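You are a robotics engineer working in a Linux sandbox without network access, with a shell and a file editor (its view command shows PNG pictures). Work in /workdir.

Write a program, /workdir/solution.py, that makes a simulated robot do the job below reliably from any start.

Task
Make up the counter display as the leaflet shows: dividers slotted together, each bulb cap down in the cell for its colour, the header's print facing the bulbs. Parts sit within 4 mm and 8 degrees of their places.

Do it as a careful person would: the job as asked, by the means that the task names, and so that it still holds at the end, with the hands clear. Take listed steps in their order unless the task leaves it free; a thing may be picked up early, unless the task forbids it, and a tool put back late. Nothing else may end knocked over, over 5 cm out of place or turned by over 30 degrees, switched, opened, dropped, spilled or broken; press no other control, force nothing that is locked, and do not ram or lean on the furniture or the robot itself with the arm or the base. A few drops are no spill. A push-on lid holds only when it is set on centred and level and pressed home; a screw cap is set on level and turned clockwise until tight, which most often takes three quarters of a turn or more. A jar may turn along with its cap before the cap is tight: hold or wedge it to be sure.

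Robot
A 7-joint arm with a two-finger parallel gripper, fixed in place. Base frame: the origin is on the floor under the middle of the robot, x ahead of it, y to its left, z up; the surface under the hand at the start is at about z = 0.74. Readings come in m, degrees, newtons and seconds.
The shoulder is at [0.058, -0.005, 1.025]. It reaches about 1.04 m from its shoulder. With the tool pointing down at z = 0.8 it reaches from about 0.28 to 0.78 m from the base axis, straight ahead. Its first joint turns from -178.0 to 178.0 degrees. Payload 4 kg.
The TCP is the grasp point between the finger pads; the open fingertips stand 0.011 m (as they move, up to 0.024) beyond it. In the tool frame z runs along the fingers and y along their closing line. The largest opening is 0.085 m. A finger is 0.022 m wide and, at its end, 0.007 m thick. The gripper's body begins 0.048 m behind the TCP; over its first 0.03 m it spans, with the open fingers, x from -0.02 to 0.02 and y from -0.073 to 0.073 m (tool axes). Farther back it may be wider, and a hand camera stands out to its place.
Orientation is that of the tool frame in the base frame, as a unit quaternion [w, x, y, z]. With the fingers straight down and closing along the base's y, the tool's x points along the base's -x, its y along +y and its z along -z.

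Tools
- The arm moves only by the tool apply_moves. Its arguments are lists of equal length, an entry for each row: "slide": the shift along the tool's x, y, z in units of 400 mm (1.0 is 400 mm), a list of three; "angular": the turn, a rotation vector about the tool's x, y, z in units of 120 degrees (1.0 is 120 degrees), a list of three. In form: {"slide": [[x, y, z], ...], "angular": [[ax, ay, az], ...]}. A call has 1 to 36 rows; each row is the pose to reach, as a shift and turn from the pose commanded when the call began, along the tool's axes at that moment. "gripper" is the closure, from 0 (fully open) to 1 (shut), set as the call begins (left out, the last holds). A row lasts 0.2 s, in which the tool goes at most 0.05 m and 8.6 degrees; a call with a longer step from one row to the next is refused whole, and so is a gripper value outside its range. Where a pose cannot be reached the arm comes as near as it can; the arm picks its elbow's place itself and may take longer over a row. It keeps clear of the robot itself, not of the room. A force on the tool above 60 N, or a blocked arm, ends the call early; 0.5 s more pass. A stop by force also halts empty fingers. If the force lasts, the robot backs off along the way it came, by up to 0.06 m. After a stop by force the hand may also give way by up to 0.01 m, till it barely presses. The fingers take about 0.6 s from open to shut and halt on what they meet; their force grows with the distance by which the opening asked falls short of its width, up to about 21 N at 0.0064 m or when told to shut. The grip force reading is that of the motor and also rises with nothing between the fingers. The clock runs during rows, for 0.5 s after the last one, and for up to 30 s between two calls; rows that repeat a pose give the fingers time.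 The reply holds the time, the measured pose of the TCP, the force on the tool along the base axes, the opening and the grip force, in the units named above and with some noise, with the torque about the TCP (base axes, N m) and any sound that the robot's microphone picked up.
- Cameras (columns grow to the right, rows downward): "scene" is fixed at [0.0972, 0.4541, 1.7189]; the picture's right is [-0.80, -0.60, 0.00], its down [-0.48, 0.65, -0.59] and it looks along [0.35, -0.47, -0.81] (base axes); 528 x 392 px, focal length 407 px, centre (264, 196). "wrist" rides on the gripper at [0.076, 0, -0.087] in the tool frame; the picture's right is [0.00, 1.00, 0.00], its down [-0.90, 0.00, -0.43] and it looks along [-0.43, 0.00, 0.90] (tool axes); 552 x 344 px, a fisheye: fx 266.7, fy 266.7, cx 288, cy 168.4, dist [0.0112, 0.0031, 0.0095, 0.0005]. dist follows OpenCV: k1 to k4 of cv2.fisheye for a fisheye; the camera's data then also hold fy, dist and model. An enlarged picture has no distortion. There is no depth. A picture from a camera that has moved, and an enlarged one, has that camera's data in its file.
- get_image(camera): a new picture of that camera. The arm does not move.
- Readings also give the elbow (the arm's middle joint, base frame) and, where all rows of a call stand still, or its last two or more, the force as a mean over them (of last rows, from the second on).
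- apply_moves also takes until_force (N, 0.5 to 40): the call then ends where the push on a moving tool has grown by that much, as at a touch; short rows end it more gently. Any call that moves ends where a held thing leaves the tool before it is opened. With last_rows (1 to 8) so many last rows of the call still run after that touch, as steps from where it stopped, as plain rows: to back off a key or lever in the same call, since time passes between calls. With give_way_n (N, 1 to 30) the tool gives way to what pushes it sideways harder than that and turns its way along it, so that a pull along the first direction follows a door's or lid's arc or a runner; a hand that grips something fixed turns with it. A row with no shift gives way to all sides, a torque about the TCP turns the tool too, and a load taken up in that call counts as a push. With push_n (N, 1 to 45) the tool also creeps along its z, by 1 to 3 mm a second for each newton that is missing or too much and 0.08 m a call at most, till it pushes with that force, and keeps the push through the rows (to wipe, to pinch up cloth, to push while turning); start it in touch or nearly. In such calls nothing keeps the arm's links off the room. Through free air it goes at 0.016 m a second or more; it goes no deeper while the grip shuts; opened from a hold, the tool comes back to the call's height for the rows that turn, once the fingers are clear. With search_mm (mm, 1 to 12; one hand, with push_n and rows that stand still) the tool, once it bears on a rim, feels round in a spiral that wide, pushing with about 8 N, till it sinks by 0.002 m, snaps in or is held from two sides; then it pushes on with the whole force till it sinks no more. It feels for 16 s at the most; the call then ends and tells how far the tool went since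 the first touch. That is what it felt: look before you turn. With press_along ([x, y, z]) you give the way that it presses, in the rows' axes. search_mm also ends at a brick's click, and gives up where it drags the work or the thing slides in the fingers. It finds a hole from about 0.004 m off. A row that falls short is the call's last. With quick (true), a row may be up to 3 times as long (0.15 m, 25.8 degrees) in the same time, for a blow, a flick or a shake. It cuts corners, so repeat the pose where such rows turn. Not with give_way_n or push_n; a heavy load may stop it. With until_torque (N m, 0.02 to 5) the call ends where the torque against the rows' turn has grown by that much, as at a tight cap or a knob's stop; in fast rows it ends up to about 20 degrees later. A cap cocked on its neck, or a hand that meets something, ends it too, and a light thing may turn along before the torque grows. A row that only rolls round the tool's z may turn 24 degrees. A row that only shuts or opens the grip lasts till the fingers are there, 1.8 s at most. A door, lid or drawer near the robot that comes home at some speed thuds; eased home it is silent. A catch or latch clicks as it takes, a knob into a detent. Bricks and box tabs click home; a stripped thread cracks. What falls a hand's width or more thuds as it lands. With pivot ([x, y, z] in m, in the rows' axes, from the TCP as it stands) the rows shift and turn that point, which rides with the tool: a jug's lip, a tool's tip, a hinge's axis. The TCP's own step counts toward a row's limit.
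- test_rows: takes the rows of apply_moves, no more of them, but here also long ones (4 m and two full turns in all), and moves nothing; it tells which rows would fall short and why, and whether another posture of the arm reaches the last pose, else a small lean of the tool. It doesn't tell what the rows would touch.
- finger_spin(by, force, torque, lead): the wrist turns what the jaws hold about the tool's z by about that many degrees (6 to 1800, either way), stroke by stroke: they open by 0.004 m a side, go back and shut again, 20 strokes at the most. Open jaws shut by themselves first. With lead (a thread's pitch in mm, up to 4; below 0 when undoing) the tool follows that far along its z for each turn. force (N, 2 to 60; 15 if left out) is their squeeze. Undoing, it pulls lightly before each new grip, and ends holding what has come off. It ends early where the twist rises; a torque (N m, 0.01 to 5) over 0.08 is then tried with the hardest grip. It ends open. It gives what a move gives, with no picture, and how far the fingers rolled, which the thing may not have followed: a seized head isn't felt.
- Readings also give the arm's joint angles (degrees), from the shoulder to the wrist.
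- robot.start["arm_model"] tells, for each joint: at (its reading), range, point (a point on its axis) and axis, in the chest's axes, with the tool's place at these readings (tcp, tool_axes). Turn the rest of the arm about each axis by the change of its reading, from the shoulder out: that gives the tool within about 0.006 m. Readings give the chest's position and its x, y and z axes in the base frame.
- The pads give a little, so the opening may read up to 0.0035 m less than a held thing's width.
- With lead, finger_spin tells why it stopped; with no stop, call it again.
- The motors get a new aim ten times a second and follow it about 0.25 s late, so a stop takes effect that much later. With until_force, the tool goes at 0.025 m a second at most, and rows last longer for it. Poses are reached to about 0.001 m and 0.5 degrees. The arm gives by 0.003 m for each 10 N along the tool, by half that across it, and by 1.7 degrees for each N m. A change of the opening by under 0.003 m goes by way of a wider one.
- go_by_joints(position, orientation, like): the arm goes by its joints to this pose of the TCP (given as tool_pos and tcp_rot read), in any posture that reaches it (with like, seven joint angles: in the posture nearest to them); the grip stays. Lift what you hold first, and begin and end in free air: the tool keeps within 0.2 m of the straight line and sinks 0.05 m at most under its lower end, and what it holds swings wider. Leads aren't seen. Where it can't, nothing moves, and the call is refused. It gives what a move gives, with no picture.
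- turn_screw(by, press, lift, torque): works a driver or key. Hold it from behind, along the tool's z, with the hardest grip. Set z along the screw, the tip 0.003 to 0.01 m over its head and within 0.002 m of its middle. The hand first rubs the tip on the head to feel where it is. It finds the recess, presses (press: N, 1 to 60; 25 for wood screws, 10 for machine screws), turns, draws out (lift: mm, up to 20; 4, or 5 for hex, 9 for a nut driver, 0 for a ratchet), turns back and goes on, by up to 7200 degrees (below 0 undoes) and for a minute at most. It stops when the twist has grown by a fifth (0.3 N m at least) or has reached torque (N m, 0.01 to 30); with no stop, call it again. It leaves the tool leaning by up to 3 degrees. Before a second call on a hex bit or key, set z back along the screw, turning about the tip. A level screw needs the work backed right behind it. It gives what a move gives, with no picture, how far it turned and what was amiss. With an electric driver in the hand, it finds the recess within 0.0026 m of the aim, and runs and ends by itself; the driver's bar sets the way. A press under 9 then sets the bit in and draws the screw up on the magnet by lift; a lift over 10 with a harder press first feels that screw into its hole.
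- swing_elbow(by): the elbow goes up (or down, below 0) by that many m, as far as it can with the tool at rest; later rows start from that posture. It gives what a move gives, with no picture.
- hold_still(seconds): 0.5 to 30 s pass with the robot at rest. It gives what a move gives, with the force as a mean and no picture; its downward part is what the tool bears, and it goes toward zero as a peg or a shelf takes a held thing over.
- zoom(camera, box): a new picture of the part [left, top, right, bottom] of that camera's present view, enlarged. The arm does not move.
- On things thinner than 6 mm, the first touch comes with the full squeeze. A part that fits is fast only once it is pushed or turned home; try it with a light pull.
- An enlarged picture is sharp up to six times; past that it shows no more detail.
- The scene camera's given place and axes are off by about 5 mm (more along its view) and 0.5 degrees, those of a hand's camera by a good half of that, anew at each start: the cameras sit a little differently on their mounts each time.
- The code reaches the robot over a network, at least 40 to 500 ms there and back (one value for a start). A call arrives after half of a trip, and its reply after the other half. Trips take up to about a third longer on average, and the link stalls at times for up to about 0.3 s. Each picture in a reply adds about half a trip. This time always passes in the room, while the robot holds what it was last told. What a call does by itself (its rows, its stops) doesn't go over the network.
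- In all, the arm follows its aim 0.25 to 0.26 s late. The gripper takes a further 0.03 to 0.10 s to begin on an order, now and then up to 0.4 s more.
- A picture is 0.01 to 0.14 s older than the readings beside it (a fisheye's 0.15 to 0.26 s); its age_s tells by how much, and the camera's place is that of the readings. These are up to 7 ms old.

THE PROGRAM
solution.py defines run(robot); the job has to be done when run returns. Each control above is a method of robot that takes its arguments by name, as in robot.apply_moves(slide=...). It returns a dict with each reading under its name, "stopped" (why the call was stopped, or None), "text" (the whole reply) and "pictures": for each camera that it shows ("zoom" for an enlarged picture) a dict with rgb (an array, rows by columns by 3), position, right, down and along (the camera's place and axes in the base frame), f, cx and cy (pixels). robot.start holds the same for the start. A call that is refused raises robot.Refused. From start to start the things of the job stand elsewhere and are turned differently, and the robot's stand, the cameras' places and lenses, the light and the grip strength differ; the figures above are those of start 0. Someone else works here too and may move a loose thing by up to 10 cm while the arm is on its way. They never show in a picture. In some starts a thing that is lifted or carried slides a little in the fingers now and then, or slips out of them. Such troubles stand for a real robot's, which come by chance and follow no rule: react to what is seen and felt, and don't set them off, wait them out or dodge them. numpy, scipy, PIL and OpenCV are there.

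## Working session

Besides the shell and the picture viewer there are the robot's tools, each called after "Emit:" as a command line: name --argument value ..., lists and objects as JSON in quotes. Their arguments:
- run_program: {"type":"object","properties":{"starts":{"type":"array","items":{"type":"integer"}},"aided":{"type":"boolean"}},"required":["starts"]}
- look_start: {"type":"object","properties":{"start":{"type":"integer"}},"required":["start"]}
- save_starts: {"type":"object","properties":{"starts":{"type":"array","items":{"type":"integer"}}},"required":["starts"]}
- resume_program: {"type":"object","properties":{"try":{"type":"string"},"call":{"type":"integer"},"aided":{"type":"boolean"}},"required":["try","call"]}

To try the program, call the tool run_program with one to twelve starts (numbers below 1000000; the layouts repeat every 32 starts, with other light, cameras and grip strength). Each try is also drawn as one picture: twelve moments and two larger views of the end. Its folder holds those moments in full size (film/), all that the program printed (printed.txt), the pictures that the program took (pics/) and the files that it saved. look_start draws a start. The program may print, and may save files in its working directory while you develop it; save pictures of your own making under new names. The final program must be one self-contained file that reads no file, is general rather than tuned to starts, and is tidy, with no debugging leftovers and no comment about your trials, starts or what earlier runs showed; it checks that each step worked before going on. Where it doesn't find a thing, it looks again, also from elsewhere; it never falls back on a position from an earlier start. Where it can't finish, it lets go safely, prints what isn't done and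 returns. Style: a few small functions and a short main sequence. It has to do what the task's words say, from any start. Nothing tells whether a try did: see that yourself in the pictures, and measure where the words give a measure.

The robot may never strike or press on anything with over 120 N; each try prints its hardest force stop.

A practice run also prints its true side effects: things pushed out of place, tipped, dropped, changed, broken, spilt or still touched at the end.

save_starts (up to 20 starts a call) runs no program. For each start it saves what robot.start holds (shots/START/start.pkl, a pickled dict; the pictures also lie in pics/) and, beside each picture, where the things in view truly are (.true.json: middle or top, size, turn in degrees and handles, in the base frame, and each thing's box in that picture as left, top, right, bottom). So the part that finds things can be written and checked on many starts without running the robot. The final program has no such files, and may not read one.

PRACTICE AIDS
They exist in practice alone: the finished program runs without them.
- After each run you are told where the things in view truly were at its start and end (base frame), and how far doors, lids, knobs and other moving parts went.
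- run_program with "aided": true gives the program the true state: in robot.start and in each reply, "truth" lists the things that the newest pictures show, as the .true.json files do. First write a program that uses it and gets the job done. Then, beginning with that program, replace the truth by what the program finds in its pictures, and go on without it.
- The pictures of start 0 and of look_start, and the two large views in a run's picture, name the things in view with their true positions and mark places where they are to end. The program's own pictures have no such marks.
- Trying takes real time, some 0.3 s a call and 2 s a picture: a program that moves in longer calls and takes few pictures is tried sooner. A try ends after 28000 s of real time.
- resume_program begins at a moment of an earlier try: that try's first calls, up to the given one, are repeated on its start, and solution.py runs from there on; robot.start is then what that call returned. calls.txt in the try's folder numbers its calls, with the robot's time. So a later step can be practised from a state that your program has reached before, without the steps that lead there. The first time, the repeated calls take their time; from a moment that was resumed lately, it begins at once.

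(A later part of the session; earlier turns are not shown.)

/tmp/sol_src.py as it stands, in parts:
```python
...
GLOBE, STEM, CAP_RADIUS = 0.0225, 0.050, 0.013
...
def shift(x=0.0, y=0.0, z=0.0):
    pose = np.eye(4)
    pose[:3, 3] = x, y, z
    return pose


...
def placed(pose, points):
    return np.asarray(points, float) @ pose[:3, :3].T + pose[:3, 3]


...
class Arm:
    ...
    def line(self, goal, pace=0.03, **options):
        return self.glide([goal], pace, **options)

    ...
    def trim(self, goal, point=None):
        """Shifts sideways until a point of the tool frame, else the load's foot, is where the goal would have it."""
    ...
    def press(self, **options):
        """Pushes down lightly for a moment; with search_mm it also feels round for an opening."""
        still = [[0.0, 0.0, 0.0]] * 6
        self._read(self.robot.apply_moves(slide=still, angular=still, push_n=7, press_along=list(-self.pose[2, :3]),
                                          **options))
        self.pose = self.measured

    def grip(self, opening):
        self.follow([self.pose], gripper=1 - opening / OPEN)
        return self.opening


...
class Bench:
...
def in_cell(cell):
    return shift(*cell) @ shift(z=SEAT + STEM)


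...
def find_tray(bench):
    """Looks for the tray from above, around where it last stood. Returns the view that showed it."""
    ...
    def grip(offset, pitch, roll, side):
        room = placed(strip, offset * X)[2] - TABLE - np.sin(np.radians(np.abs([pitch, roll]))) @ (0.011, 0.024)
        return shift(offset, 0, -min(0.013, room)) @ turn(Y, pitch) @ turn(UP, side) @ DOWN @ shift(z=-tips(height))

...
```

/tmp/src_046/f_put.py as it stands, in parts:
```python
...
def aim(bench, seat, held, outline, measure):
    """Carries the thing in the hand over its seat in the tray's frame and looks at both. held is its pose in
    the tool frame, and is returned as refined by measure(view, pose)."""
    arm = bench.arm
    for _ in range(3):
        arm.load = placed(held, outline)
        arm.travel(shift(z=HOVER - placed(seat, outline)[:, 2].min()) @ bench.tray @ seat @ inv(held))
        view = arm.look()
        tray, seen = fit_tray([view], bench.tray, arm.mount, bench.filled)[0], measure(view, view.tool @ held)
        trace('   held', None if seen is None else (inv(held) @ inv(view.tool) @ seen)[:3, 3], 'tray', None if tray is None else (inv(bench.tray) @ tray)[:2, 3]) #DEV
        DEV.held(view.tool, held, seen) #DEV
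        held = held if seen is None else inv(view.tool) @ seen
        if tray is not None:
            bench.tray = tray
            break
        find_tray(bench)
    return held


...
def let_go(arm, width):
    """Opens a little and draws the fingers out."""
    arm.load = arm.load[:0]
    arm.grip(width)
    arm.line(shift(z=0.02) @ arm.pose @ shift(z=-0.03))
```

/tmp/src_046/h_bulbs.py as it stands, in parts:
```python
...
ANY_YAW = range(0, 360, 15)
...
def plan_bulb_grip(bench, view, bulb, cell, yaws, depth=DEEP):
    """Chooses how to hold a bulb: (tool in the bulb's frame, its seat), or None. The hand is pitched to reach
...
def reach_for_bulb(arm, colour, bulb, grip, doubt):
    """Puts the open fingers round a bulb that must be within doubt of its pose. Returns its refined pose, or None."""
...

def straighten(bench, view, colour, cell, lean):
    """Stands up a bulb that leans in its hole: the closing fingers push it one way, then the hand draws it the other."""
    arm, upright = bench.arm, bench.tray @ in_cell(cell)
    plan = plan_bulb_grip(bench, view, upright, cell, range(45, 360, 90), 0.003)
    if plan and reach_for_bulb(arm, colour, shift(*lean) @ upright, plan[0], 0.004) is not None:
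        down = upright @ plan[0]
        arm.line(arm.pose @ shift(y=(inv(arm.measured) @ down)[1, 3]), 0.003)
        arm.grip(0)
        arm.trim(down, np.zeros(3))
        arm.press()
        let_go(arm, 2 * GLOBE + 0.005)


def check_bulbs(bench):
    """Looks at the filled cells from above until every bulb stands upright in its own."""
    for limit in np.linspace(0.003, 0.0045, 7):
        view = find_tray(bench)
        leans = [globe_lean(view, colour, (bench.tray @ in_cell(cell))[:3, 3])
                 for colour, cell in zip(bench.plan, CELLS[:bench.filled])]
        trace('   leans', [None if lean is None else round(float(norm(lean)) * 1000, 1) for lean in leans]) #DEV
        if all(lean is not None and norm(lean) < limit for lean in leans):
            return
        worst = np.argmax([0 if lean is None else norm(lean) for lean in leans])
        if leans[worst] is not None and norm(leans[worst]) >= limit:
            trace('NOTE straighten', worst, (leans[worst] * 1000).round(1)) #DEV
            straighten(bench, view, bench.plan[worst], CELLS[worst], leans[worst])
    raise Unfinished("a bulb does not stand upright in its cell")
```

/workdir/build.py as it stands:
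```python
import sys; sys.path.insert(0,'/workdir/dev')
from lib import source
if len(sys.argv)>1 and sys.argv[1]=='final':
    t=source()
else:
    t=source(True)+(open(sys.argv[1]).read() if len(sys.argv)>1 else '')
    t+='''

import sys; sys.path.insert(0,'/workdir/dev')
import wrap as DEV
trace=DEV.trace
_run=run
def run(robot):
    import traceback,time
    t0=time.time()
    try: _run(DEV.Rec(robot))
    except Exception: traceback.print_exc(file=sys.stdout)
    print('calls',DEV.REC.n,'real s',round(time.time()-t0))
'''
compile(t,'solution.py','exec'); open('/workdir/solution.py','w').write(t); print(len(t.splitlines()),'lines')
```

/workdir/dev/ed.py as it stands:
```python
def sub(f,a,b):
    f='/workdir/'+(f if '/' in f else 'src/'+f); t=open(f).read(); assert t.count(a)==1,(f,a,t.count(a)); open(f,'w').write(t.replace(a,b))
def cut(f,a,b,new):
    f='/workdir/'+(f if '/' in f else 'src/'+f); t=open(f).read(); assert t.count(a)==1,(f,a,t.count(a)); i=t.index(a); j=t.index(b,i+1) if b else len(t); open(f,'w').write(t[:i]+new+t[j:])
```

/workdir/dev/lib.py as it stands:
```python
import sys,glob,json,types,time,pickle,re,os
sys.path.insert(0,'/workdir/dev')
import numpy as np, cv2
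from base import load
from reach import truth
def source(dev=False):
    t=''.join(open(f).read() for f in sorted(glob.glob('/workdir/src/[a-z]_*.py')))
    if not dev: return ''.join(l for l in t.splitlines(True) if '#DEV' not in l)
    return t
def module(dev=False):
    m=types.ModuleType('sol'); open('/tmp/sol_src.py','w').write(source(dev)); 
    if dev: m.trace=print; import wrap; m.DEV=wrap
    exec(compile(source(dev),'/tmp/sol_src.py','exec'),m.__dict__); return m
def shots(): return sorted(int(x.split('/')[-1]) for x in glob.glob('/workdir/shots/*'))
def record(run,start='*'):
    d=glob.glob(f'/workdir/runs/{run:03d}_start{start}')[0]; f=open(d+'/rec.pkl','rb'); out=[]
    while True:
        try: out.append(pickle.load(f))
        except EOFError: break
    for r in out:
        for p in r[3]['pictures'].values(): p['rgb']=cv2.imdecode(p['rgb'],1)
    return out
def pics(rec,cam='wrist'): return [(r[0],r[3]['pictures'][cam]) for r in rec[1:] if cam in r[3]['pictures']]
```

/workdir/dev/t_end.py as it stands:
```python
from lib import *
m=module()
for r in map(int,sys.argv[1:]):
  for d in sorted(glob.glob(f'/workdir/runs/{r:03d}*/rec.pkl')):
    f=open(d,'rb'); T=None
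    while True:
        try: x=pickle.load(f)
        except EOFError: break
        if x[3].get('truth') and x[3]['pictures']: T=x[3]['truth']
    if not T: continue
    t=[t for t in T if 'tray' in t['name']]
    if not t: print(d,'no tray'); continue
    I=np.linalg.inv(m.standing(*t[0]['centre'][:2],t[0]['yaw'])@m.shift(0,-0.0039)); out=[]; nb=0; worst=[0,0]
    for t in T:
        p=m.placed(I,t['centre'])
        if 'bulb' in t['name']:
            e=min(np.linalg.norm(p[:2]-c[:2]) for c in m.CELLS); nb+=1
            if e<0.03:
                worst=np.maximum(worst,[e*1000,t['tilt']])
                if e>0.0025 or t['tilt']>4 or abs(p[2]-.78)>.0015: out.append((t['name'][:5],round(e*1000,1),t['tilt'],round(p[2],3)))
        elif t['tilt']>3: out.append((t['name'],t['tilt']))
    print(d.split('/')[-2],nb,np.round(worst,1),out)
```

View /workdir/v/a.png

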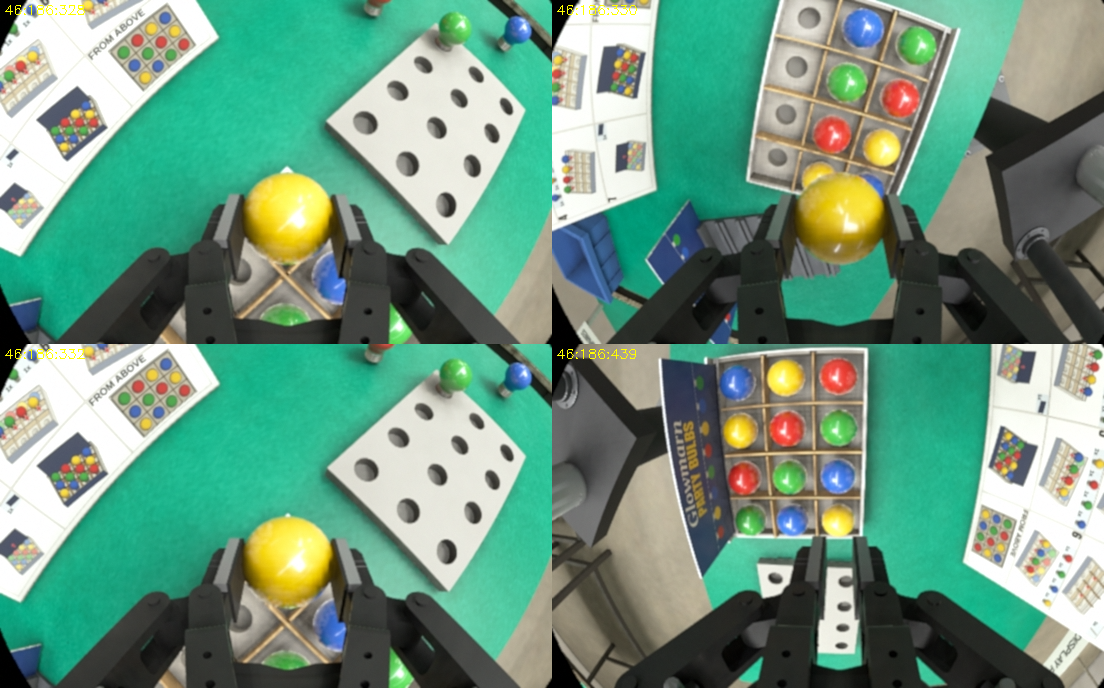

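```bash
cd /workdir && cat > /tmp/e1.py <<'EOF'
import sys; sys.path.insert(0,'/workdir/dev')
from ed import *
sub('f_put.py','''    for _ in range(3):
        arm.load = placed(held, outline)''','''    for looked_from_above in (False, True):
        arm.load = placed(held, outline)''')
sub('f_put.py','''        if tray is not None:
            bench.tray = tray
            break
        find_tray(bench)
    return held
''','''        bench.tray = bench.tray if tray is None else tray
        if tray is not None or looked_from_above:
            return held
        find_tray(bench)
''')
cut('h_bulbs.py','def straighten(','def check_bulbs(','''def straighten(bench, view, colour, cell, lean):
    """Stands up a bulb that leans in its hole: the closing fingers push it one way, then the hand draws it the other."""
    arm, upright = bench.arm, bench.tray @ in_cell(cell)
    plan = plan_bulb_grip(bench, view, shift(*lean) @ upright, cell, ANY_YAW, 0.003)
    if plan and reach_for_bulb(arm, colour, shift(*lean) @ upright, plan[0], 0.004) is not None:
        down = upright @ plan[0]
        arm.line(arm.pose @ shift(y=(inv(arm.measured) @ down)[1, 3]), 0.003)
        arm.grip(0)
        arm.trim(down, np.zeros(3))
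        arm.press()
        let_go(arm, 2 * GLOBE + 0.005)


''')
EOF
python /tmp/e1.py && python build.py dev/x_tilt.py
```

```text
1582 lines
```

Emit:
run_program --starts '[161,194,190]' --aided true

```text
start 161: the program ran to its end; ended at 882 s after 447 calls; force stops 0; side effects: none; picture: runs/047_start161/film.png
truly, at the start (base frame, m): display tray middle [0.584, -0.193, 0.769], turned -137.0 degrees; long divider middle [0.819, -0.028, 0.761], turned -126.0 degrees; long divider middle [0.853, -0.052, 0.761], turned -126.0 degrees; short divider middle [0.716, 0.045, 0.761], turned -126.0 degrees; short divider middle [0.75, 0.021, 0.761], turned -126.0 degrees; short divider middle [0.784, -0.003, 0.761], turned -126.0 degrees; header card middle [0.885, -0.075, 0.823], turned -126.0 degrees; yellow party bulb middle [0.357, -0.594, 0.759], turned -121.0 degrees; blue party bulb middle [0.586, -0.584, 0.776], turned 75.0 degrees; green party bulb middle [0.228, -0.3, 0.776], turned 5.0 degrees; red party bulb middle [0.442, -0.388, 0.78], turned -135.0 degrees; blue party bulb middle [0.538, -0.439, 0.776], turned -121.0 degrees; green party bulb middle [0.126, -0.406, 0.776], turned -52.0 degrees; red party bulb middle [0.406, -0.487, 0.776], turned -164.0 degrees; yellow party bulb middle [0.359, -0.16, 0.776], turned -160.0 degrees; green party bulb middle [0.159, -0.504, 0.776], turned 48.0 degrees
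truly, at the end (base frame, m): display tray middle [0.588, -0.192, 0.769], turned -135.0 degrees; long divider middle [0.608, -0.212, 0.775], turned -135.0 degrees; long divider middle [0.564, -0.168, 0.775], turned -135.0 degrees; short divider middle [0.542, -0.234, 0.775], turned 134.0 degrees; short divider middle [0.585, -0.19, 0.775], turned 135.0 degrees; short divider middle [0.63, -0.146, 0.775], turned -45.0 degrees; header card middle [0.654, -0.262, 0.819], turned -135.0 degrees; yellow party bulb middle [0.608, -0.081, 0.78], turned -63.0 degrees; blue party bulb middle [0.565, -0.124, 0.78], turned 90.0 degrees; green party bulb middle [0.696, -0.169, 0.78], turned 51.0 degrees; red party bulb middle [0.564, -0.211, 0.78], turned -106.0 degrees; blue party bulb middle [0.652, -0.123, 0.78], turned -92.0 degrees; green party bulb middle [0.608, -0.167, 0.78], turned 23.0 degrees; red party bulb middle [0.475, -0.211, 0.78], turned -135.0 degrees; yellow party bulb middle [0.607, -0.257, 0.78], turned -148.0 degrees; green party bulb middle [0.52, -0.168, 0.78], turned 92.0 degrees
[('yel', np.float64(3.6), 9)]
[]
[]
[]
[('blu', np.float64(5.6), 14), ('red', np.float64(1.7), 4)]
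[('red', np.float64(1.4), 3)]
calls 447 real s 687

start 194: the program ran to its end; ended at 799 s after 395 calls; force stops 0; side effects: none; picture: runs/047_start194/film.png
truly, at the start (base frame, m): display tray middle [0.367, 0.421, 0.769], turned -56.0 degrees; long divider middle [0.22, 0.688, 0.761], turned -36.0 degrees; long divider middle [0.244, 0.722, 0.761], turned -36.0 degrees; short divider middle [0.146, 0.586, 0.761], turned -36.0 degrees; short divider middle [0.17, 0.62, 0.761], turned -36.0 degrees; short divider middle [0.195, 0.654, 0.761], turned -36.0 degrees; header card middle [0.268, 0.754, 0.823], turned -36.0 degrees; yellow party bulb middle [0.59, 0.233, 0.78], turned -46.0 degrees; blue party bulb middle [0.459, 0.057, 0.776], turned 156.0 degrees; green party bulb middle [0.731, 0.051, 0.776], turned 134.0 degrees; red party bulb middle [0.529, 0.01, 0.776], turned -145.0 degrees; blue party bulb middle [0.615, 0.414, 0.776], turned 146.0 degrees; green party bulb middle [0.718, 0.257, 0.776], turned -157.0 degrees; red party bulb middle [0.267, 0.159, 0.776], turned -3.0 degrees; yellow party bulb middle [0.685, -0.016, 0.776], turned -31.0 degrees; green party bulb middle [0.376, 0.114, 0.776], turned -157.0 degrees
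truly, at the end (base frame, m): display tray middle [0.387, 0.415, 0.769], turned -56.0 degrees; long divider middle [0.41, 0.43, 0.775], turned -56.0 degrees; long divider middle [0.358, 0.396, 0.775], turned -56.0 degrees; short divider middle [0.419, 0.361, 0.775], turned -147.0 degrees; short divider middle [0.384, 0.413, 0.775], turned -148.0 degrees; short divider middle [0.35, 0.464, 0.775], turned 32.0 degrees; header card middle [0.468, 0.467, 0.819], turned -56.0 degrees; yellow party bulb middle [0.436, 0.336, 0.78], turned -28.0 degrees; blue party bulb middle [0.331, 0.49, 0.78], turned -155.0 degrees; green party bulb middle [0.351, 0.353, 0.78], turned -177.0 degrees; red party bulb middle [0.385, 0.302, 0.78], turned -97.0 degrees; blue party bulb middle [0.487, 0.37, 0.78], turned 169.0 degrees; green party bulb middle [0.367, 0.439, 0.78], turned -108.0 degrees; red party bulb middle [0.402, 0.388, 0.78], turned 15.0 degrees; yellow party bulb middle [0.281, 0.456, 0.78], turned 33.0 degrees; green party bulb middle [0.383, 0.525, 0.78], turned -121.0 degrees
[('blu', np.float64(3.7), 8)]
[]
[('yel', np.float64(3.9), 9)]
[]
[]
[]
calls 395 real s 630

start 190: the program ran to its end; ended at 734 s after 374 calls; force stops 0; side effects: none; picture: runs/047_start190/film.png
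truly, at the start (base frame, m): display tray middle [0.349, 0.519, 0.769], turned -141.0 degrees; long divider middle [0.128, 0.718, 0.761], turned -37.0 degrees; long divider middle [0.153, 0.751, 0.761], turned -37.0 degrees; short divider middle [0.052, 0.618, 0.761], turned -37.0 degrees; short divider middle [0.077, 0.651, 0.761], turned -37.0 degrees; short divider middle [0.103, 0.684, 0.761], turned -37.0 degrees; header card middle [0.177, 0.783, 0.823], turned -37.0 degrees; yellow party bulb middle [0.538, 0.292, 0.78], turned -45.0 degrees; blue party bulb middle [0.242, 0.219, 0.776], turned -107.0 degrees; green party bulb middle [0.688, 0.455, 0.776], turned -29.0 degrees; red party bulb middle [0.494, 0.336, 0.78], turned -45.0 degrees; blue party bulb middle [0.466, 0.044, 0.776], turned -96.0 degrees; green party bulb middle [0.411, 0.102, 0.776], turned -127.0 degrees; red party bulb middle [0.681, 0.147, 0.776], turned 71.0 degrees; yellow party bulb middle [0.206, 0.38, 0.776], turned 136.0 degrees; green party bulb middle [0.62, 0.324, 0.776], turned 28.0 degrees
truly, at the end (base frame, m): display tray middle [0.352, 0.52, 0.769], turned -142.0 degrees; long divider middle [0.369, 0.499, 0.775], turned 38.0 degrees; long divider middle [0.331, 0.548, 0.775], turned -142.0 degrees; short divider middle [0.301, 0.485, 0.775], turned -52.0 degrees; short divider middle [0.35, 0.523, 0.775], turned -52.0 degrees; short divider middle [0.399, 0.561, 0.775], turned -53.0 degrees; header card middle [0.409, 0.445, 0.819], turned -142.0 degrees; yellow party bulb middle [0.277, 0.467, 0.78], turned -7.0 degrees; blue party bulb middle [0.315, 0.416, 0.78], turned -97.0 degrees; green party bulb middle [0.462, 0.53, 0.78], turned -7.0 degrees; red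 party bulb middle [0.412, 0.492, 0.78], turned -51.0 degrees; blue party bulb middle [0.424, 0.579, 0.78], turned -58.0 degrees; green party bulb middle [0.288, 0.554, 0.78], turned -75.0 degrees; red party bulb middle [0.238, 0.515, 0.78], turned 123.0 degrees; yellow party bulb middle [0.363, 0.455, 0.78], turned 127.0 degrees; green party bulb middle [0.374, 0.542, 0.78], turned 51.0 degrees
[('blu', np.float64(4.3), 10), ('yel', np.float64(3.5), 9)]
[]
[('yel', np.float64(5.5), 11)]
[]
[]
[]
calls 374 real s 589
```

```bash
cd /workdir && cp -r src /tmp/src_047; for s in 161 194 190; do grep -n "leans\|straighten" runs/047_start$s/log.txt | cut -c1-150; echo; done; python dev/t_end.py 47; python dev/ev.py 47 | sed -e 's/#[0-9]* short 1[012]; //g' | cut -c1-1200
```

```text
378:   leans [1.0, 0.7, 6.7, 1.1]
379:NOTE straighten 2 [-6.6  1.   0. ]
396:   leans [0.4, 0.7, 0.9, 1.1]
530:   leans [0.1, 0.4, 0.8, 1.4, 1.6, 0.8, 0.6, 5.3]
531:NOTE straighten 7 [5.3 0.2 0. ]
546:   leans [0.3, 0.3, 0.9, 1.4, 1.5, 0.6, 0.5, 1.4]
704:   leans [0.9, 0.1, 1.2, 1.1, 0.8, 0.2, 0.3, 0.9, 0.7, 9.4, 0.5, 2.2]
705:NOTE straighten 9 [-9.4  0.9  0. ]
723:   leans [0.6, 0.2, 1.1, 1.1, 0.9, 0.0, 0.2, 1.0, 0.8, 0.8, 0.7, 1.1]

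309:   leans [0.4, 0.7, 7.3, 4.7]
310:NOTE straighten 2 [-1.8 -7.1  0. ]
327:   leans [0.3, 0.5, 0.5, 4.9]
328:NOTE straighten 3 [0.1 4.9 0. ]
346:   leans [0.4, 0.7, 0.5, 1.6]
486:   leans [0.6, 0.5, 0.2, 1.5, 1.5, 0.4, 0.4, 4.7]
487:NOTE straighten 7 [0.8 4.7 0. ]
505:   leans [1.0, 0.6, 0.3, 1.5, 1.4, 0.4, 0.3, 1.5]
639:   leans [0.7, 0.1, 0.4, 1.2, 1.1, 0.5, 0.6, 1.3, 0.1, 0.5, 0.1, 0.6]

301:   leans [0.5, 0.7, 5.3, 7.1]
302:NOTE straighten 3 [-7.1 -0.4  0. ]
320:   leans [0.4, 0.9, 5.1, 0.4]
321:NOTE straighten 2 [ 5.  -1.2  0. ]
339:   leans [0.5, 0.6, 0.7, 0.4]
470:   leans [0.8, 1.4, 0.4, 0.7, 1.2, 0.3, 0.7, 7.3]
471:NOTE straighten 7 [-7.2 -1.5  0. ]
489:   leans [1.2, 1.3, 0.3, 0.7, 1.4, 0.4, 0.7, 0.8]
613:   leans [1.4, 1.5, 0.7, 1.6, 1.6, 0.5, 1.6, 0.5, 0.8, 0.5, 0.5, 1.2]

047_start161 9 [2. 0.] []
047_start190 9 [1.8 0. ] []
047_start194 9 [1.4 0. ] []
047_start161 (18 puts): #70 SLIP p=[0.7368, 0.0008, 0.9703]; #70 card slipped; #76 strip 0.79 [0.738 0.03  0.757] top toward 143 slope 0.3; #78 edge grip off [ 0.0023 -0.003   0.0074]; #85 strip 0.81 [0.689 0.03  0.775] top toward -176 slope -16.8; #89 edge grip off [ 0.0002 -0.001  -0.0004]; #94 slid divider [-0.1  0.2 -9.1] tilt 122; #99 strip 0.87 [ 0.539 -0.206  0.791] top toward 42 slope -2.0; #117 tray moved -0.0075 -0.0007; #117 slid divider [ -1.1  -0.3 -16.7] tilt 7; #214 straighten 2 [-6.6  1.   0. ]; #300 straighten 7 [5.3 0.2 0. ]; #319 free spot (np.float64(0.03585897991878204), array([ 0.2226, -0.6029,  0.74  ])) 0.08798448; #321 free spot (np.float64(0.08945807620887958), array([ 0.0614, -0.4947,  0.74  ])) 0.09098449; #331 lying bulb at [ 0.06  -0.494  0.762] cap toward 109; #336 slid bulb [-0.2  0.1 -1.9] tilt 3; #343 untangle [-57.0, 59.8, -63.2, 133.7, -32.9, -49.8, -110.6]; #403 straighten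 9 [-9.4  0.9  0. ]; #425 slid header [-2.8 -0.2  0.6] tilt 0; #447 header print 0.73717153
047_start190 (18 puts): #106 pressed 0 0; #140 pressed 0 3; #169 straighten 3 [-7.1 -0.4  0. ]; #181 straighten 2 [ 5.  -1.2  0. ]; #235 tray moved -0.0046 -0.0042; #238 pressed 0 9; #239 pressed 0 0; #254 pressed 0 0; #264 straighten 7 [-7.2 -1.5  0. ]; #288 short 9; #289 pressed 0 0; #319 pressed 0 0; #374 header print 0.42339534
047_start194 (18 puts): #128 pressed 0 0; #166 pressed 0 11; #167 pressed 0 10; #168 pressed 1 0; #179 straighten 2 [-1.8 -7.1  0. ]; #191 straighten 3 [0.1 4.9 0. ]; #217 pressed 0 11; #218 pressed 0 11; #219 pressed 1 1; #237 pressed 0 3; #252 tray moved 0.0055 0.0067; #280 straighten 7 [0.8 4.7 0. ]; #334 tray moved 0.0033 0.0044; #337 short 9; #338 pressed 0 0; #355 pressed 0 7; #356 pressed 0 0; #375 slid header [-1.5 -0.3  2.7] tilt 0; #391 short 3; #395 header print 0.72149473
```

```bash
cd /workdir && python build.py
```

```text
1548 lines
```

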